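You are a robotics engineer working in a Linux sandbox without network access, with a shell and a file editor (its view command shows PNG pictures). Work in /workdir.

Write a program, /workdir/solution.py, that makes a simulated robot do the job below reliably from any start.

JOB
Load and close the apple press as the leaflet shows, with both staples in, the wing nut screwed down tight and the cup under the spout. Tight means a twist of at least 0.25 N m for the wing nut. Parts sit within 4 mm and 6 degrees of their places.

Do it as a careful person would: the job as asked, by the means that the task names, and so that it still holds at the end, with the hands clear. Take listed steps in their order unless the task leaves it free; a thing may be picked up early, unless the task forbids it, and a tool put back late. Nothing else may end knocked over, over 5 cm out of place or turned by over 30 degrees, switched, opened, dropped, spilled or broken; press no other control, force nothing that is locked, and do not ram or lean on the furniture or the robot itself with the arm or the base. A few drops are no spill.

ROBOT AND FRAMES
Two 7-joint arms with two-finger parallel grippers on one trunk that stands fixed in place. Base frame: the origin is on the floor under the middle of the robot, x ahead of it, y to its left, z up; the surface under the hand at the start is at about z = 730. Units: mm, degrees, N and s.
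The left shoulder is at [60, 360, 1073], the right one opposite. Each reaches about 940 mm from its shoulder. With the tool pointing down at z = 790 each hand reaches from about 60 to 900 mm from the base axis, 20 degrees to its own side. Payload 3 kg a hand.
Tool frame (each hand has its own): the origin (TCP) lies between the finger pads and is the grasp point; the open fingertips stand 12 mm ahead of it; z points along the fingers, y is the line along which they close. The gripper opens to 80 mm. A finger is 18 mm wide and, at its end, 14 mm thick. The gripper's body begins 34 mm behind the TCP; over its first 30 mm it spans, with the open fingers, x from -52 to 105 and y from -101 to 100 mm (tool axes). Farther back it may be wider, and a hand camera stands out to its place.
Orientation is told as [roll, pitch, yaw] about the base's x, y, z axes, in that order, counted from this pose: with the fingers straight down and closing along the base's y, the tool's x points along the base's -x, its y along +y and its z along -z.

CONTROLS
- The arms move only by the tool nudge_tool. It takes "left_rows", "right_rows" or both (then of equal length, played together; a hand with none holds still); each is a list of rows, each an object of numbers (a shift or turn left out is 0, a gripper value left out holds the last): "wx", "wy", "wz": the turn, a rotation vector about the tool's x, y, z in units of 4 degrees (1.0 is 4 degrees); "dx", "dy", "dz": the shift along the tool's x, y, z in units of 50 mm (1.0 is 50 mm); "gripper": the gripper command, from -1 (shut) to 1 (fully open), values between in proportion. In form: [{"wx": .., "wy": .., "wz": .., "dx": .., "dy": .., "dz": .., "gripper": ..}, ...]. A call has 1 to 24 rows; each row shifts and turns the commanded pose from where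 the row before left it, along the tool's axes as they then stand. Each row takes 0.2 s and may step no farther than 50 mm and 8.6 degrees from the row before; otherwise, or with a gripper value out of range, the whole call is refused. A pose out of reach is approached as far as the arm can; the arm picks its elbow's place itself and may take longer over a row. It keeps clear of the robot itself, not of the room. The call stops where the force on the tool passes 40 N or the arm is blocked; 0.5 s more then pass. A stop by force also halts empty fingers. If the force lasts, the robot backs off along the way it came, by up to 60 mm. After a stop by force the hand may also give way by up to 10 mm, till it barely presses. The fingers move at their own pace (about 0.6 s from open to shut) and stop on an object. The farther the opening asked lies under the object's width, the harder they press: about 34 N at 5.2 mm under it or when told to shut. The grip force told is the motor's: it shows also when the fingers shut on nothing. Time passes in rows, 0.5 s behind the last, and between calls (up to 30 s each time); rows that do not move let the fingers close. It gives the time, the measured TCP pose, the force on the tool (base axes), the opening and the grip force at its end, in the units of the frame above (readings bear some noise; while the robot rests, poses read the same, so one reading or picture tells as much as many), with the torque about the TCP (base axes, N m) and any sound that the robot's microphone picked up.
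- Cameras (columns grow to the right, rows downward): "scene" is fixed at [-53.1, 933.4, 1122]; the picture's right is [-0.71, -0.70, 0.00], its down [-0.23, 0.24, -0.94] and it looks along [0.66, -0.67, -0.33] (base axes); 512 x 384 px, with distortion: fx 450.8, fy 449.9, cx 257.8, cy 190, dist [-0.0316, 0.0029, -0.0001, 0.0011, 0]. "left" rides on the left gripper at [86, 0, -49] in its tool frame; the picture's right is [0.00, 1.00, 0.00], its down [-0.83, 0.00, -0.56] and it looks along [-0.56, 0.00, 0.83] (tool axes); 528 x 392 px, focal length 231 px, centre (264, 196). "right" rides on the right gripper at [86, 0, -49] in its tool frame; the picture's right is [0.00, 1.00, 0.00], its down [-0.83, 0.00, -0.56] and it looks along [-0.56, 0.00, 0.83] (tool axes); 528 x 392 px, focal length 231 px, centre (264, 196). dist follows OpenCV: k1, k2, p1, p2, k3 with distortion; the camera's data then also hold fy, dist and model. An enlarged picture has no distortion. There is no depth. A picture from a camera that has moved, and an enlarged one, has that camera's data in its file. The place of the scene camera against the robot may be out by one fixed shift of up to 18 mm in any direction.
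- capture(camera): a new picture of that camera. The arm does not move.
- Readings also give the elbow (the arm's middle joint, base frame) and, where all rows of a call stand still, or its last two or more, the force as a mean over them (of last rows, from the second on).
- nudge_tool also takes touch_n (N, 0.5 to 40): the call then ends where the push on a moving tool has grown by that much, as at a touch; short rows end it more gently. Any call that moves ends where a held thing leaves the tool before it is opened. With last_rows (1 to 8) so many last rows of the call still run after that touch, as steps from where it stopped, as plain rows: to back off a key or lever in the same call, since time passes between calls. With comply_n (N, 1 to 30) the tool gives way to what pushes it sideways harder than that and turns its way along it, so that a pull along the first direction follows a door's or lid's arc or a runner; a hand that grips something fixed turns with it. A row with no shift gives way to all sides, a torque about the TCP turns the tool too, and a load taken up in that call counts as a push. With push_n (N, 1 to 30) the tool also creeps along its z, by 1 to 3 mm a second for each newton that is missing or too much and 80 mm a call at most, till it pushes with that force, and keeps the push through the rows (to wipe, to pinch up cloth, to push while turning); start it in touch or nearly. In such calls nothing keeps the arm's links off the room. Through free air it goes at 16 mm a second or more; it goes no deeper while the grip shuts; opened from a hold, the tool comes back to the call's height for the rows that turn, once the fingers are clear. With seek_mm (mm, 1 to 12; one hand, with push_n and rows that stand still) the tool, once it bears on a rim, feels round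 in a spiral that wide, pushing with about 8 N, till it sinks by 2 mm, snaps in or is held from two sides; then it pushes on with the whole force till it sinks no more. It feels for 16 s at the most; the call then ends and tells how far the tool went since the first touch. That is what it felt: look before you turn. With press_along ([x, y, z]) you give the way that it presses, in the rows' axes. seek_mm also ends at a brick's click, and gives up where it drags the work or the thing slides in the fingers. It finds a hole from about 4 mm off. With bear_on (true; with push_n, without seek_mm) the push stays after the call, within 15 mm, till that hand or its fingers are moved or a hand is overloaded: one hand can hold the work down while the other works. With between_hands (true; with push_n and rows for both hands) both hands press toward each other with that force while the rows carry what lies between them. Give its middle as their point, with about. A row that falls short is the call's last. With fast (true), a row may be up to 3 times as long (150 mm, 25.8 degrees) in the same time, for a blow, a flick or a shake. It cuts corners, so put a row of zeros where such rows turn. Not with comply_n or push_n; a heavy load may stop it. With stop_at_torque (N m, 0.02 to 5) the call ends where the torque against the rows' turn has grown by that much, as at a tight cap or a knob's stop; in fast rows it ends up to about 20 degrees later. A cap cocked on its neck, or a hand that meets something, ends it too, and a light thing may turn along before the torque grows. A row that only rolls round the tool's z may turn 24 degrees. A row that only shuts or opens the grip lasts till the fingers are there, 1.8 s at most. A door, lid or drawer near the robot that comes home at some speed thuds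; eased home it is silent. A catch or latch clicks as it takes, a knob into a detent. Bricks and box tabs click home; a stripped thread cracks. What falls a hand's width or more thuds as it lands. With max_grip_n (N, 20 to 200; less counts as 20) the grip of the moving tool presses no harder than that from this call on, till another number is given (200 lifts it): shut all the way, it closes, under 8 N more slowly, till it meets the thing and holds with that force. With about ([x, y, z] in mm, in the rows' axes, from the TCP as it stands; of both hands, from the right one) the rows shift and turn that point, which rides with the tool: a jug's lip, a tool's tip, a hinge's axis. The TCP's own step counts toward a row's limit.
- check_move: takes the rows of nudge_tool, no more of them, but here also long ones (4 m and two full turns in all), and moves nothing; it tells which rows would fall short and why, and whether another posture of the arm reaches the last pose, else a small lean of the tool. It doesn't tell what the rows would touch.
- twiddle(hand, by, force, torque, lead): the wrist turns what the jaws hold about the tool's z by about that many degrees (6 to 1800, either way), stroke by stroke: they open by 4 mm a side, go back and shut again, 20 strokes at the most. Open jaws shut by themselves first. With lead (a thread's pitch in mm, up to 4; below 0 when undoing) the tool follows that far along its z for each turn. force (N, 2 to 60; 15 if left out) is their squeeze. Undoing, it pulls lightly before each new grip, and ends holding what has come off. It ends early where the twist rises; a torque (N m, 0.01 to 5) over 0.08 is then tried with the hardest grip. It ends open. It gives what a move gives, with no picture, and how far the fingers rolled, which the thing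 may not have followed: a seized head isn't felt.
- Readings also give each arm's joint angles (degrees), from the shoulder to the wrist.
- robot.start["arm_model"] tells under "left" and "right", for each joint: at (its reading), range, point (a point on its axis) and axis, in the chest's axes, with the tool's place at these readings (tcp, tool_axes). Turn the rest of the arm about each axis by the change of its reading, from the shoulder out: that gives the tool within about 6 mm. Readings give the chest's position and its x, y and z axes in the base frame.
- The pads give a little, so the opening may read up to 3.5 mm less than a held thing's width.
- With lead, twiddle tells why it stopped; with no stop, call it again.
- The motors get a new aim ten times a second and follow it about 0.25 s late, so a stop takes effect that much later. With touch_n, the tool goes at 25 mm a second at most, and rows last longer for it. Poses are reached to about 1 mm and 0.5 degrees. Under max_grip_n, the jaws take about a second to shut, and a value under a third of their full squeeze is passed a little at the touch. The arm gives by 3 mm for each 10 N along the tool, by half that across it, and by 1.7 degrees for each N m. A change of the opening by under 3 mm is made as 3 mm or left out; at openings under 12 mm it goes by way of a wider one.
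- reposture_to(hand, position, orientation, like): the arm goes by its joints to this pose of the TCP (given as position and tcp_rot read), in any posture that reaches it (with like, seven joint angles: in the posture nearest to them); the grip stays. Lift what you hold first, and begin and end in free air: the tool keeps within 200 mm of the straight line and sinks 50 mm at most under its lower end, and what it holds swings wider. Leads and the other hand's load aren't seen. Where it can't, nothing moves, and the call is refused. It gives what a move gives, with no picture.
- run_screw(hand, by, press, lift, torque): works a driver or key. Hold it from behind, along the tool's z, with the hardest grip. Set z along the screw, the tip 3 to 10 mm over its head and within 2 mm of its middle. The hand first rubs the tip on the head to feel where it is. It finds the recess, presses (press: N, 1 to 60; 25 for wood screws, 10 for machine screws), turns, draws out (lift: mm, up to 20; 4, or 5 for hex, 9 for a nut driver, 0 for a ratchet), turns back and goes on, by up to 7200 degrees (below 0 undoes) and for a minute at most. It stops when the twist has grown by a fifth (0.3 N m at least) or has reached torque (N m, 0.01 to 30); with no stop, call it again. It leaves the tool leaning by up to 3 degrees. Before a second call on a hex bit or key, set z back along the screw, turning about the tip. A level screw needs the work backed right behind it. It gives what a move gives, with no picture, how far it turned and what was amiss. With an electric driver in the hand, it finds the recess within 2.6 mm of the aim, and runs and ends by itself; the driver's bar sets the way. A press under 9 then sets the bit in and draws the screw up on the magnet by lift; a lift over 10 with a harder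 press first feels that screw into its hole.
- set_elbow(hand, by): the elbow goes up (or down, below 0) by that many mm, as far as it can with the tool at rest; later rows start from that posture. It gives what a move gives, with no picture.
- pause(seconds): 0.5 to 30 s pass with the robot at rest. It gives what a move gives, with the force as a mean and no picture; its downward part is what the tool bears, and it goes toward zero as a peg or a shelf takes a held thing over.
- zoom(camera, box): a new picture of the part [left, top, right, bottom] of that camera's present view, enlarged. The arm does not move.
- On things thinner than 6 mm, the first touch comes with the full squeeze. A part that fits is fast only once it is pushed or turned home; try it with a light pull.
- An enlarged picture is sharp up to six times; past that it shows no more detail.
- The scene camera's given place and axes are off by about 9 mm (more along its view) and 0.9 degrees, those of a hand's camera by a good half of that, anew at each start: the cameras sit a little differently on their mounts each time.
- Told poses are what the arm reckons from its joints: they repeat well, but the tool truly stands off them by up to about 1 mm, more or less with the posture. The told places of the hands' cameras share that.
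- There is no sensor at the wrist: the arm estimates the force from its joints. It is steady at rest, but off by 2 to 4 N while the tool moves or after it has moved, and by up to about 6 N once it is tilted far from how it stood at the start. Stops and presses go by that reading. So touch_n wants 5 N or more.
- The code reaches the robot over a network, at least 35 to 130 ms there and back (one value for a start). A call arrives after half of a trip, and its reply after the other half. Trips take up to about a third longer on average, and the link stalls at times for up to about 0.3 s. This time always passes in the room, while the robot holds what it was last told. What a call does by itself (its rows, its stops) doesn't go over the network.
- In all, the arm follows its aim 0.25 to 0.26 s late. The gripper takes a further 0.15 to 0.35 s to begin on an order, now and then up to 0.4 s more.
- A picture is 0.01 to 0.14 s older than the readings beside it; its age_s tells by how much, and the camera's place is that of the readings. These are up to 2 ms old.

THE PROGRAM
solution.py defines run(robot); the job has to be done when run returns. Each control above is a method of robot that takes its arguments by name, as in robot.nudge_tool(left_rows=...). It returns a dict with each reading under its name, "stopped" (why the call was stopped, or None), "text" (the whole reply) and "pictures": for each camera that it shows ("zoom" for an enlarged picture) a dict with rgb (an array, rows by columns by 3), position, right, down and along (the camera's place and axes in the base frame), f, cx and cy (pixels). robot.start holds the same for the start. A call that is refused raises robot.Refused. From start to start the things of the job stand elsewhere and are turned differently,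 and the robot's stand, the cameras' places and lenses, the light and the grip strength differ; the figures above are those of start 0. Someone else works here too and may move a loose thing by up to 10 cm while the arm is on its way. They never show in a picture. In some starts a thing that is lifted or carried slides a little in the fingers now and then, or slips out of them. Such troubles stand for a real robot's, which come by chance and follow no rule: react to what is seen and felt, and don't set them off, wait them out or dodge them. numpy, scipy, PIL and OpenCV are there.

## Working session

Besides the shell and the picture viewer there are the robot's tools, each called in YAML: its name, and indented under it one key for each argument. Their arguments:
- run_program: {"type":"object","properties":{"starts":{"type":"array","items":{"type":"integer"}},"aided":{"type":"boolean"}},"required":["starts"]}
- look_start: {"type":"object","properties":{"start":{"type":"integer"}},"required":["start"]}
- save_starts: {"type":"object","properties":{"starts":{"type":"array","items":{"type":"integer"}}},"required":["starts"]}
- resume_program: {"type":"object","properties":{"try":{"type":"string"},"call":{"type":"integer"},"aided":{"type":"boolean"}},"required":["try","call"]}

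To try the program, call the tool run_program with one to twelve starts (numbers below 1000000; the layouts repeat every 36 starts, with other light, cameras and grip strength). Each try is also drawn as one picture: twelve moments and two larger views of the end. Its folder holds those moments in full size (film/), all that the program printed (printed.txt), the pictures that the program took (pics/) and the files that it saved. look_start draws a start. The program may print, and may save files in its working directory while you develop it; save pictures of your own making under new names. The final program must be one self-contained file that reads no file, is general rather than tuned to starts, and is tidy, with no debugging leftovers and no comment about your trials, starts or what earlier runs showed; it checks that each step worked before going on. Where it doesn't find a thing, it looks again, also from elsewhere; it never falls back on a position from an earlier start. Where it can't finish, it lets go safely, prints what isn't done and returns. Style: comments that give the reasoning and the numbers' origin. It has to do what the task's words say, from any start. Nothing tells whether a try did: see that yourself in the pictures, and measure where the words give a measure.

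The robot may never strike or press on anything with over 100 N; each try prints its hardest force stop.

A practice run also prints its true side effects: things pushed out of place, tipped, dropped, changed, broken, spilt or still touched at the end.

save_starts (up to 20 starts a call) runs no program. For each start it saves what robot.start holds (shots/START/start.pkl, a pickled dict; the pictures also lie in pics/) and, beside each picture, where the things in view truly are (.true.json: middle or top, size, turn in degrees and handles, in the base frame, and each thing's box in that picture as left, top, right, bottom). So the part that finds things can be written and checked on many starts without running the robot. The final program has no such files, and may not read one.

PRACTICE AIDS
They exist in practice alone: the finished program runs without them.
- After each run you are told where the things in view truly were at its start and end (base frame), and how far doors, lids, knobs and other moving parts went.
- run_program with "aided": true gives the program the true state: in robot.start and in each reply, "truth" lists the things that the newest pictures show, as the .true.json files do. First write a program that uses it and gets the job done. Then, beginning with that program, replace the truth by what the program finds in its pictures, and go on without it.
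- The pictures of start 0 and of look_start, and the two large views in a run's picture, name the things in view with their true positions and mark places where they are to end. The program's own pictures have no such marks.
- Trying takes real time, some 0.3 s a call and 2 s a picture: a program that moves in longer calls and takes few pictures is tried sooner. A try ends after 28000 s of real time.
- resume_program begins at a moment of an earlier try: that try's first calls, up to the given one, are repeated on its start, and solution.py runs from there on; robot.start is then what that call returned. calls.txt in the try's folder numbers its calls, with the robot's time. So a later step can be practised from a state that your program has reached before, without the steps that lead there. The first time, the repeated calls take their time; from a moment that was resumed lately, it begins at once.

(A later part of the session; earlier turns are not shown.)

```bash
cd /workdir; cat dev/src/40_hands.py; cat dev/phys.py; cat dev/e1.py; cat dev/build.sh
```

```text
# ---------------------------------------------------------------- moving the hands

class Link:
    """The robot, with the latest of each reading."""

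    def __init__(self, robot):
        self.robot, self.readings = robot, dict(robot.start)

    def call(self, tool, **arguments):
        try:
            reply = getattr(self.robot, tool)(**arguments)
        except self.robot.Refused as refusal:
            raise Trouble(f"{tool} was refused: {refusal}") from None
        self.readings.update(reply)
        return reply


def rows_along(start, way, step, turn):
    """Rows from start through the frames of the way, at most step mm and turn degrees each."""
    rows = []
    for goal in way:
        distance, angle = apart(start, goal)
        count = int(np.ceil(max(distance / step, angle / turn, 1e-6)))
        poses = [between(start, goal, k / count) for k in range(count + 1)]
        for before, after in zip(poses, poses[1:]):
            change = inv(before) @ after
            values = map(float, [*change[:3, 3] / 50, *rotvec(change[:3, :3]) / 4])
            rows.append(dict(zip(("dx", "dy", "dz", "wx", "wy", "wz"), values)))
        start = goal
    return rows


class Hand:
    TOUCH = 7.0  # clear of the 2 to 4 N by which the force of a moving arm is off

    def __init__(self, link, name):
        self.link, self.name = link, name
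        self.arm = Arm(link.readings, name)

    def reading(self, key):
        return np.array(self.link.readings[f"{self.name}_{key}"], float)

    @property
    def pose(self):
        axes = Rotation.from_euler("xyz", self.reading("tcp_rot"), degrees=True).as_matrix() @ DOWN
        return frame(self.reading("position"), axes)

    @property
    def joints(self):
        return self.reading("joint angles")

    @property
    def width(self):
        return float(self.reading("grip_width"))

    def play(self, rows, **options):
        """Plays any number of rows and tells why they stopped, if they did."""
        for first in range(0, len(rows), 24):
            stopped = self.link.call("nudge_tool", **{f"{self.name}_rows": rows[first:first + 24]}, **options)["stopped"]
            if stopped:
                return stopped
        return None

    def move(self, *way, step=40.0, turn=8.0):
        stopped = self.play(rows_along(self.pose, way, step, turn))
        distance, angle = apart(self.pose, way[-1])
        if stopped or distance > 8 or angle > 3:
            raise Trouble(f"the {self.name} hand ended {distance:.0f} mm short ({stopped or 'out of reach'})")

    def feel(self, goal, step=5.0, touch=TOUCH):
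        """Moves gently towards the goal and tells whether something was touched on the way."""
        return bool(self.play(rows_along(self.pose, [goal], step, 2.0), touch_n=touch))

    def settle(self, goal):
        """The joints stick by up to 1 mm; a few more steps take that out."""
        for _ in range(3):
            distance, angle = apart(self.pose, goal)
            if distance < 0.45 and angle < 0.35:
                return
            self.move(goal, step=10.0, turn=3.0)

    def reaches(self, way):
        reply = self.link.call("check_move", **{f"{self.name}_rows": rows_along(self.pose, way, 1000.0, 90.0)})
        return "every row is in reach" in reply["text"]

    def reposture(self, goal, joints):
        angles = Rotation.from_matrix(goal[:3, :3] @ DOWN).as_euler("xyz", degrees=True)
        self.link.call("reposture_to", hand=self.name, position=goal[:3, 3].tolist(),
                       orientation=angles.tolist(), like=joints.tolist())

    def jaws(self, opening):
        self.play([{"gripper": float(np.clip(opening / 40 - 1, -1, 1))}])


import pickle, time
KN={'press stand':(STAND,(40,0)),'basket half':(BASKET,(0,44)),'pomace bag':(BAG,(0,43.5)),'press board':(BOARD,(0,37.7)),'basket staple':(STAPLE,(0,0)),'press block':(BLOCK,(0,0)),'thrust plate':(PLATE,(0,0)),'juice cup':(CUP,(0,0)),'wing nut':(NUT,(0,0)),'leaflet':(LEAFLET,(0,0))}
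def tpose(t):
    k,c=KN[t['name']]
    return upright(t['centre'][0],t['centre'][1],t['foot_top_z'][0],t['yaw'])@frame((-c[0],-c[1],0))
LOG=[]
class LogLink(Link):
    def call(self,tool,**a):
        r=super().call(tool,**a)
        LOG.append((tool,a,dict(r)))
        if r.get('stopped'): print('   [%d] stopped:'%len(LOG),r['stopped'])
        for line in r['text'].split('\n'):
            if 'sound' in line.lower() or 'heard' in line.lower(): print('   [%d]'%len(LOG),line)
        return r
def f1(v): return np.round(np.array(v,float),1).tolist()
class Phys:
    def __init__(self,robot):
        self.link=LogLink(robot); self.hands={n:Hand(self.link,n) for n in HANDS}
        self.planner=Planner({n:h.arm for n,h in self.hands.items()})
        self.things=[]; self.parked=set(); self.merge(robot.start['truth']); self.notes=[]
    def merge(self,truth):
        for t in truth:
            if t['name'] in KN:
                k=KN[t['name']][0]; p=tpose(t)
                if not any(x.kind is k and norm(x.pose[:3,3]-p[:3,3])<15 for x in self.things): self.things.append(Thing(k,p))
    def relief(self,without=None): return Relief([t for t in self.things if t is not without])
    def travel(self,hand,path,joints=None,strain=None):
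        relief,load,arm=self.relief(),finger_points(80),hand.arm
        if joints is None:
            (joints,),(strain,)=arm.solve(path[:1])
        ways=[way_over(relief,hand.pose,path[0],turn,load) for turn in turns_between(hand.pose,path[0])]
        strains=arm.follow(np.tile(hand.joints,(len(ways),1)),[way+path for way in ways])[1]
        worst=np.where(np.isfinite(strains).all(1),strains[:,-len(path):].max(1),np.inf)
        self.parked.discard(hand.name)
        if worst.min()<strain+0.4:
            return hand.move(*ways[worst.argmin()])
        hand.move(*way_over(relief,hand.pose,arm.gate(hand.pose),0,load))
        gate=arm.gate(path[0]); way=way_over(relief,gate,path[0],0,load)
        hand.reposture(gate,arm.follow(joints[None],[way[::-1]])[0][0])
        hand.move(*way)
    def park(self,hand):
        if hand.name not in self.parked:
            side=np.sign(hand.arm.shoulder[1])
            self.travel(hand,[frame((270,620*side,1100),tool_axes(50*side,0))])
            self.parked.add(hand.name)
    def look(self,hand,thing,tag,guess=None):
        r=self.link.call('capture',camera=hand.name)
        guess=thing.pose if guess is None else guess
        c=[t for t in r['truth'] if t['name'] in KN and KN[t['name']][0] is thing.kind]
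        self.notes.append((len(LOG),tag,hand.name,thing.kind.name,guess,[(t.kind.name,t.pose.copy()) for t in self.things],hand.pose,hand.width))
        if not c: print('   ',tag,'not seen'); return guess
        t=min(c,key=lambda t:norm(tpose(t)[:3,3]-guess[:3,3])); p=tpose(t)
        if thing.kind.period: p=p@upright(0,0,0,round((yaw_of(guess)-yaw_of(p))/thing.kind.period)*thing.kind.period)
        else: p=frame(p[:3,3],guess[:3,:3])
        d=inv(guess)@p
        print('   ',len(LOG),tag,'dev',f1(d[:3,3]),'yaw',f1(yaw_of(d)),'tilt',t['tilt'],'z',t['foot_top_z'],'F',f1(hand.reading('wrist_force')),'w',hand.width,'t',self.link.readings['time_s'])
        if tag in('around','lifted','outside','above','down') and (norm(d[:3,3])>3.5 or t['tilt']>2): print('    SLID?',tag)
        for x in r['truth']:
            if x['name'] in KN and x['name']!='leaflet' and x is not t:
                q=tpose(x); near=min((y for y in self.things if y.kind is KN[x['name']][0]),key=lambda y:norm(y.pose[:3,3]-q[:3,3]))
                if norm(near.pose[:3,3]-q[:3,3])>6 and near is not thing and near.place is None:
                    print('    OTHER MOVED',x['name'],f1(q[:3,3]-near.pose[:3,3]),f1(wrap(yaw_of(q)-yaw_of(near.pose)))); near.pose=q
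        return p
    banned=set()
    def choose(self,todo,staged):
        pl=self.planner; kind=todo[0].kind; cand=[t for t in self.things if t.kind is kind and t.place is None]
        rel=self.relief(); cache={}
        def without(t):
            if t not in cache: cache[t]=self.relief(t)
            return cache[t]
        goals=[Goal(self.stand.pose@p,pc,self.stand.pose) for pc in todo for p in pc.poses()]
        gives=pl.gives(goals,kind.choices,rel)
        takes=dict(zip(cand,pl.takes([t.pose for t in cand],kind.choices,rel)))
        plans=pl.route([p for t in cand for p in pl.pair(t,takes[t],gives)],without)
        if not plans or plans[0].cost>6.5:
            for t in cand:
                if t not in staged and takes[t] and gives:
                    plans+=pl.via_table(t,takes[t],gives,free_spots(without(t),self.known,kind.shape.radius),without)
            plans.sort(key=lambda p:p.cost)
        return [p for p in plans if (p.hand,p.grip,p.thing) not in self.banned][0]
    def transfer(self,plan,stop_before=False):
        hand=self.hands[plan.hand]; thing,grip,goal=plan.thing,plan.grip,plan.goal
        print(len(LOG),'==',thing.kind.name,plan.hand,'lean',grip.lean,'cost',round(plan.cost,1),'place' if goal.place else 'table',f1(goal.pose[:3,3]),'grip',f1(grip.tool[:3,3]))
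        self.park(self.hands[HANDS[1-HANDS.index(plan.hand)]])
        self.travel(hand,plan.path,plan.joints,plan.strain)
        print('    joints',f1(hand.joints),'planned',f1(plan.joints),'reach',ok:=hand.reaches(plan.path[1:]))
        if not ok:
            print('    UNREACHABLE',LOG[-1][2]['text']); self.banned.add((plan.hand,plan.grip,plan.thing)); return 'again'
        hand.jaws(plan.opening)
        z=thing.pose[2,3]; old=thing.pose; thing.pose=at_height(self.look(hand,thing,'hover'),z)
        if apart(old,thing.pose)[0]>5: print('    MOVED',apart(old,thing.pose)); return 'again'
        tool=thing.pose@grip.tool
        hand.move(shifted(tool,z=HOVER-15))
        if hand.feel(tool): raise Trouble('touch on descent')
        hand.settle(tool)
        self.look(hand,thing,'around')
        hand.jaws(0); print('    width',hand.width,'expected',grip.width,'force',hand.reading('grip_force'))
        held=inv(grip.seated) if not grip.exact else inv(hand.pose)@thing.pose
        hand.move(shifted(hand.pose,z=40),step=12)
        self.look(hand,thing,'lifted',hand.pose@held)
        hand.move(*way_over(self.relief(thing),hand.pose,goal.outside()@inv(held),plan.turn,load_of(thing.kind,held,grip.width)),step=30,turn=7)
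        p=self.look(hand,thing,'outside',hand.pose@held)
        if thing.kind not in (STAPLE,): held=inv(hand.pose)@at_height(p,(hand.pose@held)[2,3])
        tool=goal.pose@inv(held)
        hand.move(shifted(tool,z=goal.rise),step=15); hand.settle(shifted(tool,z=goal.rise))
        self.look(hand,thing,'above',goal.above())
        if stop_before: return hand,tool
        touched=hand.feel(shifted(tool,z=6),step=4) or hand.feel(shifted(tool,z=-12),step=1.2)
        print('    touched',touched,'dz',f1(hand.pose[:3,3]-tool[:3,3]))
        self.look(hand,thing,'down',goal.pose)
        hand.jaws(hand.width+RELEASE+2)
        self.look(hand,thing,'open',goal.pose)
        hand.move(shifted(hand.pose,z=HOVER),step=15)
        thing.pose=self.look(hand,thing,'left',goal.pose); thing.place=goal.place
    def setup(self):
        st=[t for t in self.things if t.kind is STAPLE]
        p=(st[0].pose[:3,3]+st[1].pose[:3,3])/2; self.things.append(Thing(HOLDER,upright(p[0],p[1],730,yaw_of(st[0].pose))))
        self.stand=[t for t in self.things if t.kind is STAND][0]
        self.known=[t.middle()[:2] for t in self.things if t.kind is not LEAFLET]
        print([(t.kind.name,f1(t.pose[:3,3]),f1(yaw_of(t.pose))) for t in self.things])
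    def steps(self,steps):
        for step in steps:
            todo=list(step); staged=set()
            while todo:
                plan=self.choose(todo,staged)
                if self.transfer(plan)=='again': continue
                if plan.goal.place: todo.remove(plan.goal.place)
                else: staged.add(plan.thing)
    def save(self):
        pickle.dump((LOG,self.notes),open('log.pkl','wb'))
SURVEY={'left':[(680,250,0,0),(640,600,25,0),(430,620,70,20),(450,200,-60,20),(560,400,-160,20)],
        'right':[(680,-300,0,0),(640,-60,25,0),(450,-380,-70,20),(450,-60,60,20),(560,-200,160,20)]}
def run(robot):
    job=Phys(robot)
    try:
        for name in ('right','left'):
            hand=job.hands[name]; hand.move(at_height(hand.pose,1100))
        job.park(job.hands['left'])
        for name in ('right','left'):
            hand=job.hands[name]
            for x,y,heading,lean in SURVEY[name]:
                job.travel(hand,[frame((x,y,1090),tool_axes(heading,lean))]); r=job.link.call('capture',camera=name); job.merge(r['truth'])
                job.notes.append((len(LOG),'survey',name,None,None,[],hand.pose,hand.width))
            job.park(hand)
        if not any(t.kind is LEAFLET for t in job.things): print('no leaflet truth'); job.things.append(Thing(LEAFLET,upright(917,-100,730,-90)))
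        job.setup()
        steps=leaflet_steps(); job.steps(steps[:7]+steps[8:])
        for h in job.hands.values(): job.park(h)
    except (Trouble,IndexError) as e:
        print('TROUBLE',e); print(LOG[-1][2]['text'][-500:])
        for n,h in job.hands.items():
            r=job.link.call('capture',camera=n); print([(t['name'],t['centre'],t['yaw'],t['tilt']) for t in r['truth'] if t['tilt']>3])
    finally: job.save()
#!/bin/bash
cd /workdir; cat dev/src/*.py > dev/press.py; cat dev/press.py $1 > solution.py; python3 -m py_compile solution.py
```

```bash
cd /workdir; cat dev/logs.py dev/lay.py; cat dev/geo.py dev/meas.py; for s in 40 41 42 43 44 45 47 48; do echo "== $s"; grep -nE "MOVED|SLID|TROUBLE|stopped|UNREACH|heard|sound" runs/018_start$s/printed.txt | cut -c1-170 | grep -v "touch" | head -12; done
```

```text
import sys,pickle,glob; sys.path.insert(0,'/workdir/dev')
from lay import *
def load(run):
    return pickle.load(open(glob.glob(f'/workdir/runs/{run}*/log.pkl')[0],'rb'))
def montage(ims,cols,name='/workdir/tmp/a.png',gamma=0.75):
    ims=[(255*(np.asarray(i)[...,::-1]/255.)**gamma).astype(np.uint8) for i in ims]
    while len(ims)%cols: ims.append(np.zeros_like(ims[0]))
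    cv2.imwrite(name,np.vstack([np.hstack(ims[i:i+cols]) for i in range(0,len(ims),cols)]))
def label(im,t):
    im=np.ascontiguousarray(im).copy(); cv2.putText(im,str(t),(3,14),0,0.5,(255,255,0),1); return im
import sys,pickle; sys.path.insert(0,'/workdir/dev')
from press import *
KN={'press stand':(STAND,(40,0)),'basket half':(BASKET,(0,44)),'pomace bag':(BAG,(0,43.5)),'press board':(BOARD,(0,37.7)),'basket staple':(STAPLE,(0,0)),'press block':(BLOCK,(0,0)),'thrust plate':(PLATE,(0,0)),'juice cup':(CUP,(0,0)),'wing nut':(NUT,(0,0)),'staple holder':(HOLDER,(0,0)),'leaflet':(LEAFLET,(0,0))}
def thing(t):
    k,c=KN[t['name']]
    return Thing(k,upright(t['centre'][0],t['centre'][1],t['foot_top_z'][0],t['yaw'])@frame((-c[0],-c[1],0)))
L=pickle.load(open('/workdir/tmp/layouts.pkl','rb'))
def layout(i):
    th=[thing(t) for t in L[i%36]]
    st=[t for t in th if t.kind is STAPLE]
    if len(st)==2:
        p=(st[0].pose[:3,3]+st[1].pose[:3,3])/2; th.append(Thing(HOLDER,upright(p[0],p[1],730,yaw_of(st[0].pose))))
    return th,pickle.load(open(f'/workdir/shots/{i}/start.pkl','rb'))
import numpy as np, cv2
from scipy.spatial import ConvexHull
from scipy.spatial.transform import Rotation as Rot
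def rot(v): return Rot.from_rotvec(v,degrees=True).as_matrix()
def frame(p=(0,0,0),R=np.eye(3)):
    T=np.eye(4);T[:3,:3]=R;T[:3,3]=p;return T
def planar(x,y,z,yaw): return frame((x,y,z),rot([0,0,yaw]))
def apply(T,P): return np.asarray(P)@T[:3,:3].T+T[:3,3]
inv=np.linalg.inv
class Solid:
    def __init__(s,V,stuff=None):
        h=ConvexHull(V); s.V=np.asarray(V,float)[h.vertices]; s.stuff=stuff
        eq=h.equations
        s.planes=eq[np.unique(np.round(eq,4),axis=0,return_index=True)[1]]
        E=[]
        for i,(tri,nb) in enumerate(zip(h.simplices,h.neighbors)):
            for k,j in enumerate(nb):
                if j>i and eq[i,:3]@eq[j,:3]<0.99999:
                    a,b=np.delete(tri,k); E.append([h.points[a],h.points[b],eq[i,:3],eq[j,:3]])
        s.E=np.array(E)
        s.mid=s.V.mean(0); s.rad=np.linalg.norm(s.V-s.mid,axis=1).max()
def box(x0,x1,y0,y1,z0,z1): return np.array([[x,y,z] for x in (x0,x1) for y in (y0,y1) for z in (z0,z1)],float)
def circle(r,z,x=0,y=0,n=40):
    a=np.arange(n)*2*np.pi/n
    return np.c_[x+r*np.cos(a),y+r*np.sin(a),np.full(n,float(z))]
def lathe(prof,x=0,y=0,n=40): return np.vstack([circle(r,z,x,y,n) for r,z in prof])
def dee(r,y0,z,n=17):
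    a=np.linspace(np.arcsin(y0/r),np.pi-np.arcsin(y0/r),n)
    return np.c_[r*np.cos(a),r*np.sin(a),np.full(n,float(z))]
class Model:
    def __init__(s,solids,marks=()):
        s.solids=solids
        E=[x.E for x in solids]
        for m in marks:
            up=np.tile([0,0,1.],(len(m),1))
            E.append(np.stack([m,np.roll(m,1,0),up,up*[0,0,0]],1))
        s.E=np.vstack(E)
        s.own=np.concatenate([np.full(len(e),i) for i,e in enumerate(E)])
    def hides(s,eye,P,slack=0.4):
        out=np.zeros(len(P),bool); D=P-eye; L=np.linalg.norm(D,axis=1); U=D/L[:,None]
        for so in s.solids:
            m=so.mid-eye
            k=np.nonzero(~out&(m@m-(U@m)**2<so.rad**2))[0]
            if not len(k): continue
            n=so.planes[:,:3]; d=n@eye+so.planes[:,3]+0.15; q=U[k]@n.T
            with np.errstate(divide='ignore',invalid='ignore'): t=-d/q
            t0=np.where(q<0,t,0).max(1); t1=np.minimum(np.where(q>0,t,1e9).min(1),L[k]-slack)
            out[k]=t0<t1
        return out
    def outline(s,eye,gap):
        A,B,n1,n2=s.E.transpose(1,0,2)
        f1=((eye-A)*n1).sum(1)>0; f2=((eye-A)*n2).sum(1)>0
        use=np.nonzero((f1!=f2)|(f1&f2&((n1*n2).sum(1)<0.7)))[0]
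        L=np.linalg.norm(B-A,axis=1)[use]
        ends=np.cumsum(L); at=np.arange(gap/2,ends[-1],gap); k=np.searchsorted(ends,at)
        e=use[k]; D=(B-A)[e]/L[k,None]; P=B[e]-D*(ends[k]-at)[:,None]
        ok=~s.hides(eye,P)
        return P[ok],D[ok],e[ok]
class View:
    def __init__(s,pic,hand):
        s.hand=hand; s.rgb=pic['rgb']; s.f=pic['f']; s.c=np.array([pic['cx'],pic['cy']])-0.5
        s.told=frame(pic['position'],Rot.from_matrix(np.array([pic['right'],pic['down'],pic['along']]).T).as_matrix())
        l=np.log(cv2.GaussianBlur(s.rgb.astype(np.float32),(0,0),0.8)+12)
        s.feat=np.dstack([l.mean(2),1.5*(l[...,0]-l[...,1]),1.5*(l[...,1]-l[...,2])])
    def pose(s,he): return s.told@frame(he[:3],rot(he[3:6]))
    def project(s,P,he):
        Q=apply(inv(s.pose(he)),P); return Q[:,:2]/Q[:,2:]*s.f+s.c
def sample(img,uv):
    uv=uv.astype(np.float32); sh=uv.shape[:-1]; uv=uv.reshape(sh[0],-1,2)
    return cv2.remap(img,uv[...,0],uv[...,1],cv2.INTER_LINEAR,borderMode=cv2.BORDER_REPLICATE).reshape(sh+img.shape[2:])
def find_edges(v,uv,tan,reach):
    nor=tan[:,::-1]*[1,-1]; k=int(reach)+3; s=np.arange(-k,k+1.)
    g=uv[:,None,None]+s[None,:,None,None]*nor[:,None,None]+np.array([-2,0,2.])[None,None,:,None]*tan[:,None,None]
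    pr=sample(v.feat,g).mean(2)
    G=np.linalg.norm(pr[:,2:]-pr[:,:-2],axis=2)
    a,b,c=G[:,:-2],G[:,1:-1],G[:,2:]; s=s[2:-2]
    sc=np.where((b>=a)&(b>c),np.sqrt(b)*np.exp(-0.5*(s/(0.7*reach))**2),0)
    j=sc.argmax(1); i=np.arange(len(j)); a,b,c=a[i,j],b[i,j],c[i,j]
    off=s[j]+np.clip(0.5*(a-c)/np.minimum(a-2*b+c,-1e-6),-.5,.5)
    w=np.clip((b-0.04)/0.12,0,1)*(sc[i,j]>0)
    return uv+off[:,None]*nor,nor,w
import sys,glob,json,pickle; sys.path.insert(0,'/workdir/dev')
from geo import *
def load(run,i,hand):
    f=glob.glob(f'/workdir/runs/{run}*/pics/{i:03d}_*.json')[0]
    p=json.load(open(f)); p['rgb']=cv2.imread(f[:-4]+'png')[...,::-1].copy(); return View(p,hand)
def mk(name,d):
    if name=='stand':
        return Model([Solid(box(-110,190,-110,110,0,d['tb'])),Solid(lathe([(d['Rr'],d['zf']),(d['Rr'],d['zb'])],n=48)),Solid(lathe([(d['Rd'],d['zf']),(d['Rd'],d['zd'])],n=48)),
            Solid(lathe([(d['rs'],d['zd']),(d['rs'],d['zs']-2),(d['rs']-2,d['zs'])],n=24)),
            Solid(box(100,d['xs'],-d['ws'],d['ws'],d['zs0'],d['zs1']))],
            [circle(d['r1'],d['tb']+.3,d['xr']),circle(d['r2'],d['tb']+.3,d['xr']),circle(d['Ri'],d['zr'],n=48),circle(d['Rr'],d['zr']+.01,n=48)])
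    if name=='basket':
        so=[Solid(apply(planar(0,0,0,90+k*d['pitch']),box(d['ri'],d['ro'],-d['w'],d['w'],0,d['hb']))) for k in range(-5,6)]
        so+=[Solid(box(d['l0'],d['l1'],d['ly0'],d['ly1'],d['lz0'],d['lz1'])*[s,1,1]) for s in (1,-1)]
        return Model(so,[circle(d['hr'],d['lz1']+.2,s*d['hx'],d['hy'],16) for s in (1,-1)])
    if name=='holder':
        so=[Solid(box(-d['ha'],d['ha'],-d['hl'],d['hl'],0,d['hh'])),Solid(box(-d['fa'],d['fa'],-d['fl'],d['fl'],0,d['fh']))]
        for y in (-31,31):
            so+=[Solid(box(-4,4,y-16,y+16,d['hh'],d['sb'])),Solid(box(-d['tt'],d['tt'],y-d['tw'],y+d['tw'],d['sb'],d['st']))]
        return Model(so)
    if name=='cup':
        return Model([Solid(lathe([(d['c0'],0),(d['c1'],44)]))],[circle(d['c2'],44.2)])
    if name=='board':
        return Model([Solid(np.vstack([dee(d['br'],d['by'],0),dee(d['br'],d['by'],d['bt'])])),Solid(box(-d['kx'],d['kx'],d['k0'],d['k1'],d['bt'],28))])
    if name=='plate':
        return Model([Solid(lathe([(44,0),(44,d['pt'])])),Solid(lathe([(d['ph'],d['pt']),(d['ph'],20)]))],[circle(d['pi'],20.2)])
    if name=='nut':
        X=lambda P,z:P[:,[2,0,1]]+[0,0,z]
        return Model([Solid(lathe([(18,0),(18,30)]))]+[Solid(X(lathe([(r,s*a),(r,s*b)],n=20),d['nz'])) for s in(1,-1) for r,a,b in [(d['nr'],17,d['nk']),(d['nR'],d['nk'],58)]],[circle(d['ni'],30.2)])
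    if name=='bag':
        return Model([Solid(np.vstack([dee(d['gr']-d['gi%d'%k],d['gy']+d['gf%d'%k],z,25) for k,z in enumerate([0,6,20,54,66,71,74])]))])
def draw(v,items,he,scale=2):
    im=cv2.resize(v.rgb,None,fx=scale,fy=scale,interpolation=cv2.INTER_CUBIC)[...,::-1].copy()
    im=(255*(im/255.)**0.7).astype(np.uint8)
    for m,T in items:
        P,D,e=m.outline(apply(inv(T),v.pose(he)[:3,3]),1.5)
        for u in v.project(apply(T,P),he): cv2.circle(im,tuple(int(x) for x in np.round(((u+.5)*scale-.5)*4)),3,(0,255,0),-1,cv2.LINE_AA,2)
    return im
def fit(obs,d,free,pri,reaches):
    # obs: (view,name); d: dict with dims, poses name_x.., hand-eye
    def he(d,h): return np.array([d[h+str(i)] for i in range(6)])
    def pose(d,n): return planar(d[n+'_x'],d[n+'_y'],d['z'],d[n+'_a'])
    d0=dict(d)
    for reach in reaches:
        names={n for v,n in obs}; M={n:mk(n,d) for n in names}; S=[]
        for v,n in obs:
            T=pose(d,n);h=he(d,v.hand);eye=apply(inv(T),v.pose(h)[:3,3]); dist=np.linalg.norm(eye)
            P,D,e=M[n].outline(eye,5*dist/v.f)
            uv=v.project(apply(T,P),h); t=v.project(apply(T,P+.1*D),h)-uv; t/=np.linalg.norm(t,axis=1)[:,None]
            ok=((uv>6)&(uv<[522,386])).all(1); P,D,e,uv,t=P[ok],D[ok],e[ok],uv[ok],t[ok]
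            q,nor,w=find_edges(v,uv,t,max(2,reach*v.f/dist))
            # keep every sample as a mix of its edge's two ends, so that it follows a change of size
            A,B=M[n].E[e,0],M[n].E[e,1]; lam=np.linalg.norm(P-A,axis=1)/np.linalg.norm(B-A,axis=1)
            S.append((v,n,A,B,lam,q,nor,w,dist/v.f))
        from scipy.spatial import cKDTree
        def res(dd,key=None):
            out=[];cache={}
            for v,n,A,B,lam,q,nor,w,mm in S:
                if key is not None and '_' not in key and not key.startswith(('left','right')) and key!='z':
                    if n not in cache:
                        V=mk(n,dd).E[:,:2].reshape(-1,3); cache[n]=(V,cKDTree(V))
                    V,tr=cache[n]; A=V[tr.query(A)[1]];B=V[tr.query(B)[1]]
                P=A+lam[:,None]*(B-A)
                out.append(((v.project(apply(pose(dd,n),P),he(dd,v.hand))-q)*nor).sum(1)*mm)
            return np.concatenate(out)
        r=res(d); J=np.array([(res({**d,k:d[k]+.01},k)-r)/.01 for k in free]).T; w0=np.concatenate([s[7] for s in S])
        x=np.zeros(len(free)); pw=np.array([1/pri.get(k,5)**2 for k in free]); off=np.array([d[k]-d0[k] for k in free])
        for _ in range(8):
            w=w0/(1+((r+J@x)/(reach/3))**2)**2
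            x=-np.linalg.solve(J.T@(J*w[:,None])+np.diag(pw),J.T@(w*r)+pw*off)
        for k,dx in zip(free,x): d[k]+=dx
    print('median res',np.median(np.abs(r+J@x)[w0>.5]))
    return d,he,pose
D=dict(tb=14,Rr=104,Ri=100,zr=92,zb=72,zf=78,zd=82,Rd=73,rs=8,zs=248,xs=130,ws=12,zs0=74,zs1=86,r1=28.5,r2=31,xr=147,
 pitch=16,ri=75,ro=83,w=8.6,hb=88,l0=84,l1=104,ly0=4,ly1=19,lz0=58,lz1=72,hr=4,hx=95,hy=11,
 ha=15,hl=55,hh=34,fa=24,fl=57,fh=5,sb=40,tt=3,tw=12,st=64,c0=22,c1=26,c2=23.5,br=73.5,by=2,bt=12,kx=20,k0=32,k1=48,pt=6,ph=18,pi=9,nz=20,nr=6,nR=8,nk=45,ni=8,
 gr=72,gy=15,z=730)
for k,(a,b) in enumerate([(4,3),(1,1),(0,0),(0,0),(2,1),(5,3),(10,7)]): D['gi%d'%k]=a;D['gf%d'%k]=b
for h in ('left','right'):
    for i in range(6): D[h+str(i)]=0.
def setp(d,n,x,y,a,c=(0,0)):
    p=apply(planar(x,y,0,a),[-c[0],-c[1],0]); d[n+'_x'],d[n+'_y'],d[n+'_a']=p[0],p[1],a
== 40
8:   [49] stopped: stopped in row 4 (left hand): the held thing left the tool; the commanded pose is now the measured one
9:TROUBLE the left hand ended 1 mm short (stopped in row 4 (left hand): the held thing left the tool; the commanded pose is now the measured one)
20:stopped in row 4 (left hand): the held thing left the tool; the commanded pose is now the measured one
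== 41
10:    SLID? outside
12:    SLID? above
13:   [57] stopped: stopped in row 7 (left hand): the force on the tool changed by as much as was asked; the commanded pose now lies on the row's line, as far along as th
26:   [86] stopped: stopped in row 9 (left hand): the force on the tool changed by as much as was asked; the commanded pose now lies on the row's line, as far along as th
39:   [114] stopped: stopped in row 8 (left hand): the force on the tool changed by as much as was asked; the commanded pose now lies on the row's line, as far along as t
52:   [143] stopped: stopped in row 4 (left hand): the force on the tool changed by as much as was asked; the commanded pose now lies on the row's line, as far along as t
55:    SLID? down
66:   [170] stopped: stopped in row 9 (left hand): the force on the tool changed by as much as was asked; the commanded pose now lies on the row's line, as far along as t
79:   [194] stopped: stopped in row 4 (left hand): the force on the tool changed by as much as was asked; the commanded pose now lies on the row's line, as far along as t
82:    SLID? down
93:   [220] stopped: stopped in row 10 (left hand): the force on the tool changed by as much as was asked; the commanded pose now lies on the row's line, as far along as 
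106:   [245] stopped: stopped in row 9 (left hand): the force on the tool changed by as much as was asked; the commanded pose now lies on the row's line, as far along as 
== 42
11:   [58] stopped: stopped in row 9 (left hand): the force on the tool changed by as much as was asked; the commanded pose now lies on the row's line, as far along as th
24:   [83] stopped: stopped in row 9 (left hand): the force on the tool changed by as much as was asked; the commanded pose now lies on the row's line, as far along as th
35:    SLID? lifted
37:    SLID? outside
39:   [109] stopped: stopped in row 6 (left hand): the force on the tool changed by as much as was asked; the commanded pose now lies on the row's line, as far along as t
42:    SLID? down
51:   [127] stopped: stopped in row 3 (left hand): the held thing left the tool; the commanded pose is now the measured one
52:TROUBLE the left hand ended 188 mm short (stopped in row 3 (left hand): the held thing left the tool; the commanded pose is now the measured one)
63:stopped in row 3 (left hand): the held thing left the tool; the commanded pose is now the measured one
== 43
11:   [58] stopped: stopped in row 9 (left hand): the force on the tool changed by as much as was asked; the commanded pose now lies on the row's line, as far along as th
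24:   [85] stopped: stopped in row 9 (left hand): the force on the tool changed by as much as was asked; the commanded pose now lies on the row's line, as far along as th
36:    SLID? outside
37:    OTHER MOVED press stand [20.2, -33.2, 0.0] -6.0
38:TROUBLE the left hand ended 9 mm short (out of reach)
== 44
6:    MOVED (np.float64(69.71145003567746), np.float64(2.9999999999999822))
15:   [62] stopped: stopped in row 10 (left hand): the force on the tool changed by as much as was asked; the commanded pose now lies on the row's line, as far along as t
28:   [88] stopped: stopped in row 8 (left hand): the force on the tool changed by as much as was asked; the commanded pose now lies on the row's line, as far along as th
39:    SLID? lifted
41:    SLID? outside
43:   [116] stopped: stopped in row 4 (left hand): the force on the tool changed by as much as was asked; the commanded pose now lies on the row's line, as far along as t
54:    SLID? lifted
56:    SLID? outside
58:    SLID? above
59:   [143] stopped: stopped in row 7 (left hand): the force on the tool changed by as much as was asked; the commanded pose now lies on the row's line, as far along as t
72:   [171] stopped: stopped in row 4 (left hand): the force on the tool changed by as much as was asked; the commanded pose now lies on the row's line, as far along as t
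75:    SLID? down
== 45
11:   [56] stopped: stopped in row 9 (left hand): the force on the tool changed by as much as was asked; the commanded pose now lies on the row's line, as far along as th
24:   [85] stopped: stopped in row 10 (left hand): the force on the tool changed by as much as was asked; the commanded pose now lies on the row's line, as far along as t
35:    SLID? lifted
37:    SLID? outside
39:   [111] stopped: stopped in row 4 (left hand): the force on the tool changed by as much as was asked; the commanded pose now lies on the row's line, as far along as t
42:    SLID? down
51:    SLID? lifted
53:    SLID? outside
55:    SLID? above
56:   [140] stopped: stopped in row 4 (left hand): the force on the tool changed by as much as was asked; the commanded pose now lies on the row's line, as far along as t
69:   [167] stopped: stopped in row 10 (left hand): the force on the tool changed by as much as was asked; the commanded pose now lies on the row's line, as far along as 
82:   [194] stopped: stopped in row 5 (left hand): the force on the tool changed by as much as was asked; the commanded pose now lies on the row's line, as far along as t
== 47
11:   [60] stopped: stopped in row 9 (left hand): the force on the tool changed by as much as was asked; the commanded pose now lies on the row's line, as far along as th
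24:   [82] stopped: stopped in row 9 (left hand): the force on the tool changed by as much as was asked; the commanded pose now lies on the row's line, as far along as th
37:   [108] stopped: stopped in row 9 (left hand): the force on the tool changed by as much as was asked; the commanded pose now lies on the row's line, as far along as t
50:   [134] stopped: stopped in row 5 (left hand): the force on the tool changed by as much as was asked; the commanded pose now lies on the row's line, as far along as t
53:    SLID? down
63:    SLID? outside
65:    SLID? above
66:   [162] stopped: stopped in row 6 (left hand): the force on the tool changed by as much as was asked; the commanded pose now lies on the row's line, as far along as t
79:   [186] stopped: stopped in row 9 (left hand): the force on the tool changed by as much as was asked; the commanded pose now lies on the row's line, as far along as t
92:   [212] stopped: stopped in row 10 (left hand): the force on the tool changed by as much as was asked; the commanded pose now lies on the row's line, as far along as 
105:   [243] stopped: stopped in row 11 (right hand): the force on the tool changed by as much as was asked; the commanded pose now lies on the row's line, as far along a
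118:   [271] stopped: stopped in row 8 (right hand): the force on the tool changed by as much as was asked; the commanded pose now lies on the row's line, as far along as
== 48
11:   [55] stopped: stopped in row 9 (left hand): the force on the tool changed by as much as was asked; the commanded pose now lies on the row's line, as far along as th
24:   [84] stopped: stopped in row 9 (left hand): the force on the tool changed by as much as was asked; the commanded pose now lies on the row's line, as far along as th
37:   [113] stopped: stopped in row 4 (left hand): the force on the tool changed by as much as was asked; the commanded pose now lies on the row's line, as far along as t
40:    SLID? down
51:   [143] stopped: stopped in row 3 (left hand): the force on the tool changed by as much as was asked; the commanded pose now lies on the row's line, as far along as t
64:   [169] stopped: stopped in row 8 (left hand): the force on the tool changed by as much as was asked; the commanded pose now lies on the row's line, as far along as t
77:   [197] stopped: stopped in row 4 (left hand): the force on the tool changed by as much as was asked; the commanded pose now lies on the row's line, as far along as t
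80:    SLID? down
91:   [225] stopped: stopped in row 10 (left hand): the force on the tool changed by as much as was asked; the commanded pose now lies on the row's line, as far along as 
104:   [250] stopped: stopped in row 9 (left hand): the force on the tool changed by as much as was asked; the commanded pose now lies on the row's line, as far along as 
117:   [278] stopped: stopped in row 8 (left hand): the force on the tool changed by as much as was asked; the commanded pose now lies on the row's line, as far along as 
130:   [300] stopped: stopped in row 8 (left hand): the force on the tool changed by as much as was asked; the commanded pose now lies on the row's line, as far along as 
```

View /workdir/start0/pics/000_scene.png

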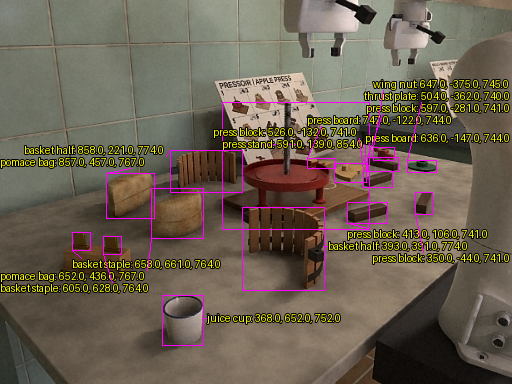

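```bash
cd /workdir; sed -n 2,60p runs/018_start43/printed.txt | cut -c1-200; echo; grep -hE "==|lifted|outside|above|down" runs/018_start41/printed.txt | cut -c1-130 | head -80
```

```text
[('stand', [585.0, 175.0, 730.0], -90.0), ('basket half', [335.1, 226.9, 730.0], -103.0), ('bag', [815.0, 332.7, 730.0], 75.0), ('board', [602.4, -151.6, 730.0], -86.0), ('staple', [701.0, 645.0, 734.
35 == bag left lean 25 cost 1.5 place [585.0, 175.0, 810.0] grip [-26.0, 42.5, 60.7]
    joints [9.6, 42.8, -2.3, 90.2, -31.7, 48.4, -75.4] planned [10.0, 43.0, -2.6, 89.8, -31.4, 48.5, -75.5] reach True
    41 hover dev [0.0, 0.0, 0.0] yaw 0.0 tilt 0 z [730.0, 804.0] F [2.1, 0.4, -2.3] w 79.9 t 94.6
    45 around dev [0.0, 0.0, 0.0] yaw 0.0 tilt 0 z [730.0, 804.0] F [1.7, 0.1, -1.1] w 79.9 t 98.9
    width 55.9 expected 54.96427659884722 force 43.7
    48 lifted dev [0.4, -0.9, 0.3] yaw 0.0 tilt 0 z [769.0, 843.0] F [2.5, -0.5, -6.5] w 55.9 t 102.0
    51 outside dev [0.2, -0.2, 0.0] yaw 0.2 tilt 0 z [835.0, 909.0] F [3.2, 0.1, -4.4] w 55.9 t 108.5
    56 above dev [0.0, 0.5, 0.0] yaw -0.0 tilt 0 z [835.0, 910.0] F [2.8, -0.3, -5.1] w 55.9 t 112.1
   [58] stopped: stopped in row 9 (left hand): the force on the tool changed by as much as was asked; the commanded pose now lies on the row's line, as far along as the tool got
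    touched True dz [0.5, 0.2, 0.4]
    59 down dev [0.0, -0.5, 0.0] yaw -0.0 tilt 0 z [810.0, 884.0] F [2.3, -0.4, -4.6] w 55.9 t 116.1
    61 open dev [0.0, -0.5, 0.0] yaw -0.0 tilt 0 z [810.0, 884.0] F [2.8, -0.7, -1.7] w 65.9 t 117.3
    63 left dev [0.0, -0.5, 0.0] yaw -0.0 tilt 0 z [810.0, 884.0] F [2.6, -0.2, -2.8] w 65.9 t 118.8
63 == bag left lean 35 cost 2.3 place [585.0, 175.0, 810.0] grip [-26.0, 42.5, 62.2]
    joints [-9.6, 52.8, -16.8, 77.7, 63.9, 44.0, 86.1] planned [-24.1, 51.4, 3.9, 79.2, 44.8, 35.7, 92.7] reach True
    68 hover dev [0.0, 0.0, 0.0] yaw -0.0 tilt 0 z [730.0, 804.0] F [-1.6, 0.8, -1.4] w 79.5 t 131.6
    74 around dev [0.0, 0.0, 0.0] yaw -0.0 tilt 0 z [730.0, 804.0] F [0.7, 1.1, -2.3] w 79.5 t 137.6
    width 55.9 expected 54.96427659884722 force 44.1
    77 lifted dev [0.0, -0.2, -0.0] yaw 0.1 tilt 0 z [770.0, 844.0] F [1.5, 1.1, -3.8] w 55.9 t 141.1
    80 outside dev [0.3, -0.3, -0.5] yaw -0.1 tilt 0 z [833.0, 908.0] F [1.5, -0.6, -5.8] w 55.9 t 148.0
    83 above dev [0.0, -0.5, -1.0] yaw 0.0 tilt 0 z [834.0, 909.0] F [0.4, -0.1, -5.0] w 55.9 t 150.0
   [85] stopped: stopped in row 9 (left hand): the force on the tool changed by as much as was asked; the commanded pose now lies on the row's line, as far along as the tool got
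    touched True dz [0.5, -0.3, -0.1]
    86 down dev [0.0, 0.5, 0.0] yaw 180.0 tilt 0 z [810.0, 884.0] F [2.2, 0.6, -3.6] w 55.9 t 154.1
    88 open dev [0.0, 0.5, 0.0] yaw 180.0 tilt 0 z [810.0, 884.0] F [2.1, 0.7, -0.6] w 65.9 t 155.2
    90 left dev [0.0, 0.5, 0.0] yaw 180.0 tilt 0 z [810.0, 884.0] F [0.3, 0.7, -2.2] w 65.9 t 156.6
90 == basket half left lean 45 cost 3.8 place [585.0, 175.0, 806.0] grip [42.8, 67.6, 85.8]
    joints [-4.6, 27.4, -11.3, 113.8, 49.1, 71.1, 35.8] planned [-15.8, 26.6, 1.2, 114.6, 44.2, 67.5, 38.7] reach True
    94 hover dev [0.0, 0.0, 0.0] yaw -0.0 tilt 0 z [730.0, 818.0] F [-0.2, -0.4, -1.5] w 33.7 t 163.1
    100 around dev [0.0, 0.0, 0.0] yaw -0.0 tilt 0 z [730.0, 818.0] F [0.3, 0.9, -2.3] w 33.7 t 168.8
    width 9.2 expected 8 force 44.0
    103 lifted dev [1.6, -1.2, -0.2] yaw 1.0 tilt 0 z [770.0, 859.0] F [-0.4, -0.2, -3.0] w 9.2 t 171.5
    105 outside dev [-2.2, -0.2, -10.2] yaw 1.2 tilt 9 z [828.0, 949.0] F [-3.6, 10.7, 1.5] w 10.0 t 175.4
    SLID? outside
    OTHER MOVED press stand [20.2, -33.2, 0.0] -6.0
TROUBLE the left hand ended 9 mm short (out of reach)
311.0, 313.2, 1277.0]
right_position: [271.1, -620.8, 1099.0]
right_tcp_rot: [0.2, -0.1, -49.9]
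right_wrist_force: [0.6, 0.4, -0.8]
right_wrist_torque: [0.01, 0.05, 0.0]
right_grip_width: 79.9
right_grip_force: 0.2
right_joint angles: [-37.8, -41.0, -11.7, 151.2, -7.9, 69.3, 6.0]
right_elbow: [-65.9, -284.0, 1365.0]
left joints allow a turn about the tool's z of: [310.0, -70.0]
chest position: [0.2, 0.6, 1073.0]
chest axes: [[1.0, 0.0001, -0.0002], [-0.0001, 1.0, -0.0003], [0.0002, 0.0003, 1.0]]
[('basket half', [638.0, 176.0, 889.0], -89.0, 7), ('pomace bag', [604.0, 67.0, 851.0], -176.0, 8)]
[('basket half', [638.0, 176.0, 889.0], -89.0, 7), ('pomace bag', [604.0, 67.0, 851.0], -176.0, 8)]

33 == bag left lean 25 cost 1.5 place [551.9, 321.9, 810.0] grip [-26.0, 42.5, 60.7]
    47 lifted dev [0.5, -1.3, -0.1] yaw -0.0 tilt 0 z [769.0, 843.0] F [0.0, 2.4, -5.0] w 55.8 t 95.8
    50 outside dev [-1.8, -1.3, -4.4] yaw -0.7 tilt 2 z [830.0, 910.0] F [-2.4, 0.2, -3.5] w 55.4 t 104.7
    SLID? outside
    55 above dev [0.6, 0.4, -4.0] yaw -1.0 tilt 2 z [831.0, 911.0] F [-0.5, -0.4, -6.1] w 55.4 t 108.3
    SLID? above
    58 down dev [-0.6, 0.5, 0.0] yaw -0.0 tilt 1 z [810.0, 885.0] F [-0.8, -0.1, -4.8] w 55.4 t 112.0
62 == bag left lean 35 cost 2.3 place [551.9, 321.9, 810.0] grip [26.0, 42.5, 62.2]
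    76 lifted dev [-0.1, 0.4, -0.5] yaw 1.0 tilt 0 z [770.0, 844.0] F [-0.1, -0.1, -6.0] w 55.8 t 132.5
    79 outside dev [0.8, 0.4, -1.0] yaw 1.1 tilt 0 z [834.0, 909.0] F [0.9, 0.3, -3.6] w 55.8 t 140.1
    84 above dev [0.3, 0.6, -1.0] yaw 0.0 tilt 1 z [834.0, 909.0] F [-0.6, -0.1, -6.4] w 55.8 t 143.9
    87 down dev [-0.4, -0.4, 0.0] yaw 180.0 tilt 0 z [810.0, 884.0] F [-0.8, 1.2, -2.8] w 55.8 t 147.8
91 == basket half left lean 45 cost 3.2 place [551.9, 321.9, 806.0] grip [22.3, 76.8, 85.8]
    105 lifted dev [2.3, -0.0, -1.4] yaw 1.1 tilt 1 z [768.0, 858.0] F [-1.8, 1.5, -3.7] w 9.4 t 167.7
    107 outside dev [1.2, 0.6, -1.6] yaw 1.2 tilt 1 z [835.0, 927.0] F [-0.8, 1.2, -3.3] w 9.4 t 171.6
    112 above dev [2.0, 0.1, -2.0] yaw 1.0 tilt 1 z [834.0, 926.0] F [-1.2, 2.6, -0.7] w 9.4 t 175.6
    115 down dev [1.3, 0.1, 0.0] yaw 0.0 tilt 1 z [806.0, 896.0] F [1.8, 1.5, -1.9] w 9.4 t 179.8
119 == basket half left lean 45 cost 3.8 place [551.9, 321.9, 806.0] grip [-42.8, 67.6, 85.8]
    133 lifted dev [0.8, 0.0, 0.2] yaw 0.5 tilt 0 z [770.0, 859.0] F [-2.5, 0.8, -4.0] w 9.4 t 199.8
    136 outside dev [-0.2, 0.3, 0.1] yaw 0.3 tilt 0 z [836.0, 924.0] F [0.5, 1.4, -1.2] w 9.4 t 207.5
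    141 above dev [1.4, 0.9, -1.0] yaw -0.0 tilt 0 z [835.0, 924.0] F [-3.0, 1.6, -2.6] w 9.4 t 211.4
    144 down dev [-1.9, -3.2, 0.0] yaw -178.0 tilt 0 z [806.0, 894.0] F [0.3, 3.3, -1.6] w 9.4 t 214.6
    SLID? down
148 == staple left lean 0 cost 0.1 place [546.9, 416.8, 850.0] grip [-2.0, 0.0, 53.0]
    162 lifted dev [-0.3, 0.5, 0.6] yaw -1.0 tilt 0 z [774.0, 834.0] F [0.1, 0.7, -1.9] w 22.0 t 235.4
    164 outside dev [1.2, 1.0, -0.1] yaw -0.1 tilt 0 z [888.0, 948.0] F [-0.6, 1.0, -2.2] w 22.0 t 239.7
    168 above dev [0.9, 1.0, 0.0] yaw 0.0 tilt 0 z [888.0, 948.0] F [-1.5, 4.5, 0.2] w 22.0 t 242.1
    171 down dev [0.9, 1.0, 0.0] yaw 0.0 tilt 0 z [850.0, 910.0] F [-0.4, 0.4, 0.4] w 22.0 t 246.7
175 == staple left lean 20 cost 0.7 place [556.9, 227.1, 850.0] grip [-2.0, 0.0, 55.4]
    187 lifted dev [0.3, -0.2, -0.1] yaw -1.0 tilt 0 z [774.0, 834.0] F [-0.5, 1.6, -3.5] w 21.2 t 265.6
    190 outside dev [1.2, 0.4, 0.1] yaw -0.2 tilt 0 z [888.0, 948.0] F [0.0, 1.9, -3.6] w 21.2 t 274.2
    193 above dev [1.1, 0.1, 0.0] yaw 0.0 tilt 0 z [888.0, 948.0] F [-1.2, -0.8, -0.7] w 21.2 t 276.0
    195 down dev [1.1, 1.1, 30.0] yaw 0.0 tilt 0 z [880.0, 940.0] F [0.0, 1.4, -0.4] w 21.2 t 277.5
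    SLID? down
199 == board left lean 0 cost 0.5 place [551.9, 321.9, 884.0] grip [0.0, 40.0, 26.0]
    214 lifted dev [1.1, 0.1, -0.5] yaw -0.0 tilt 0 z [769.0, 798.0] F [-0.1, 2.2, -1.9] w 39.6 t 300.0
    216 outside dev [0.7, -0.4, 0.1] yaw -0.2 tilt 0 z [926.0, 954.0] F [-0.3, 0.1, -0.9] w 39.6 t 304.5
    218 above dev [-0.1, 0.4, 0.0] yaw 0.0 tilt 0 z [926.0, 955.0] F [-0.7, 0.6, -2.5] w 39.6 t 305.7
    221 down dev [1.0, 1.4, 0.0] yaw 0.0 tilt 0 z [884.0, 912.0] F [-1.1, 1.0, -1.0] w 39.6 t 310.9
225 == board left lean 0 cost 1.0 place [551.9, 321.9, 884.0] grip [0.0, 40.0, 26.0]
    236 lifted dev [-0.1, 0.0, 0.3] yaw -0.1 tilt 0 z [770.0, 798.0] F [0.2, 0.3, -3.0] w 39.6 t 326.2
    239 outside dev [-0.3, -0.8, -1.1] yaw -0.3 tilt 1 z [926.0, 955.0] F [-0.9, 0.4, -0.8] w 39.6 t 336.0
    243 above dev [-1.0, 0.3, 0.0] yaw -0.0 tilt 1 z [926.0, 955.0] F [-0.8, 0.0, -0.8] w 39.6 t 338.9
    246 down dev [-0.0, -0.7, 0.0] yaw -0.0 tilt 0 z [884.0, 912.0] F [-0.6, -0.2, -0.2] w 39.6 t 343.8
250 == block left lean 45 cost 1.5 place [554.0, 282.0, 896.0] grip [0.0, 14.0, 17.8]
    264 lifted dev [0.3, 0.4, 0.1] yaw 0.0 tilt 0 z [770.0, 792.0] F [-1.2, 0.7, -2.9] w 24.1 t 363.7
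    266 outside dev [0.6, -0.3, -0.1] yaw 0.1 tilt 0 z [923.0, 946.0] F [-1.3, 3.2, -2.4] w 24.1 t 368.2
    271 above dev [0.1, 1.0, 0.0] yaw 0.0 tilt 0 z [924.0, 947.0] F [0.2, 0.6, -2.7] w 24.1 t 371.6
    274 down dev [0.1, 1.0, 0.0] yaw 0.0 tilt 0 z [896.0, 918.0] F [-0.6, 1.7, -1.8] w 24.1 t 375.9
278 == block left lean 45 cost 1.6 place [549.8, 361.9, 896.0] grip [0.0, -14.0, 17.8]
    289 lifted dev [0.6, 0.6, -0.4] yaw 0.0 tilt 0 z [770.0, 792.0] F [-1.3, 1.2, -1.7] w 24.1 t 392.1
    292 outside dev [-0.3, 0.4, -0.5] yaw 0.0 tilt 0 z [925.0, 948.0] F [-1.5, 3.2, -1.5] w 24.1 t 400.4
    297 above dev [0.1, -0.2, 0.0] yaw -0.0 tilt 0 z [924.0, 947.0] F [-1.4, 0.6, -2.2] w 24.1 t 403.8
    300 down dev [0.1, -0.2, 0.0] yaw -0.0 tilt 0 z [896.0, 918.0] F [-2.2, -0.1, -2.4] w 24.1 t 408.2
304 == block left lean 20 cost 1.2 place [521.9, 320.4, 918.0] grip [0.0, 26.0, 17.4]
    318 lifted dev [0.3, -0.3, -0.5] yaw 0.0 tilt 0 z [770.0, 793.0] F [-2.0, -0.4, -2.4] w 24.1 t 430.0
    321 outside dev [-0.4, 0.1, 0.1] yaw 0.1 tilt 0 z [932.0, 954.0] F [-1.2, 0.5, -1.1] w 24.1 t 437.4
    323 above dev [-0.0, 0.4, 0.0] yaw 0.0 tilt 0 z [933.0, 955.0] F [-1.7, -0.6, -0.4] w 24.1 t 438.5
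    326 down dev [-0.1, -0.6, 0.0] yaw 0.0 tilt 0 z [918.0, 940.0] F [-3.5, 0.4, 0.0] w 24.1 t 441.9
330 == block left lean 20 cost 1.5 place [581.9, 323.5, 918.0] grip [0.0, 26.0, 17.4]
    341 lifted dev [-1.1, -0.4, -0.7] yaw -0.0 tilt 0 z [769.0, 792.0] F [0.3, -0.6, -0.9] w 24.1 t 459.3
    344 outside dev [-1.1, -0.5, 0.4] yaw 0.0 tilt 0 z [934.0, 956.0] F [-2.1, -0.5, -2.1] w 24.1 t 467.0
    349 above dev [-0.1, 0.5, 0.0] yaw 0.0 tilt 0 z [933.0, 955.0] F [-0.8, 0.2, -1.9] w 24.1 t 470.3
    352 down dev [-0.2, -0.5, 0.0] yaw 0.0 tilt 0 z [918.0, 940.0] F [-0.2, 1.3, -0.7] w 24.1 t 473.9
356 == thrust plate left lean -20 cost 0.5 place [551.9, 321.9, 940.0] grip [0.0, 0.0, 21.9]
    369 lifted dev [0.3, -0.8, -0.0] yaw -0.0 tilt 0 z [770.0, 790.0] F [-0.5, 3.0, -3.2] w 33.8 t 492.3
    372 outside dev [0.0, -0.0, 0.5] yaw -0.0 tilt 0 z [985.0, 1005.0] F [0.9, 2.2, -1.6] w 33.8 t 500.1
    377 above dev [0.4, -0.8, 0.0] yaw 0.0 tilt 0 z [986.0, 1007.0] F [-1.4, -1.1, -4.8] w 33.8 t 503.4
    380 down dev [-0.1, 0.1, 0.0] yaw 0.0 tilt 0 z [940.0, 960.0] F [-2.1, 0.1, -0.5] w 33.8 t 508.6
384 == cup left lean -28 cost 3.7 place [559.6, 175.3, 745.0] grip [0.0, 0.0, 33.8]
    396 lifted dev [-0.4, 0.0, -0.5] yaw -0.0 tilt 0 z [769.0, 814.0] F [-0.9, 2.5, -0.7] w 51.8 t 529.5
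    400 outside dev [-1.2, -1.0, -0.6] yaw -0.0 tilt 0 z [750.0, 795.0] F [-1.2, 0.6, -2.2] w 51.8 t 541.9
    405 above dev [0.6, -0.4, 1.0] yaw 0.0 tilt 0 z [750.0, 794.0] F [-1.8, 0.5, -0.8] w 51.8 t 545.4
    408 down dev [-0.4, -0.4, 3.0] yaw 0.0 tilt 0 z [748.0, 792.0] F [-2.4, 0.0, -0.7] w 51.8 t 548.1
```

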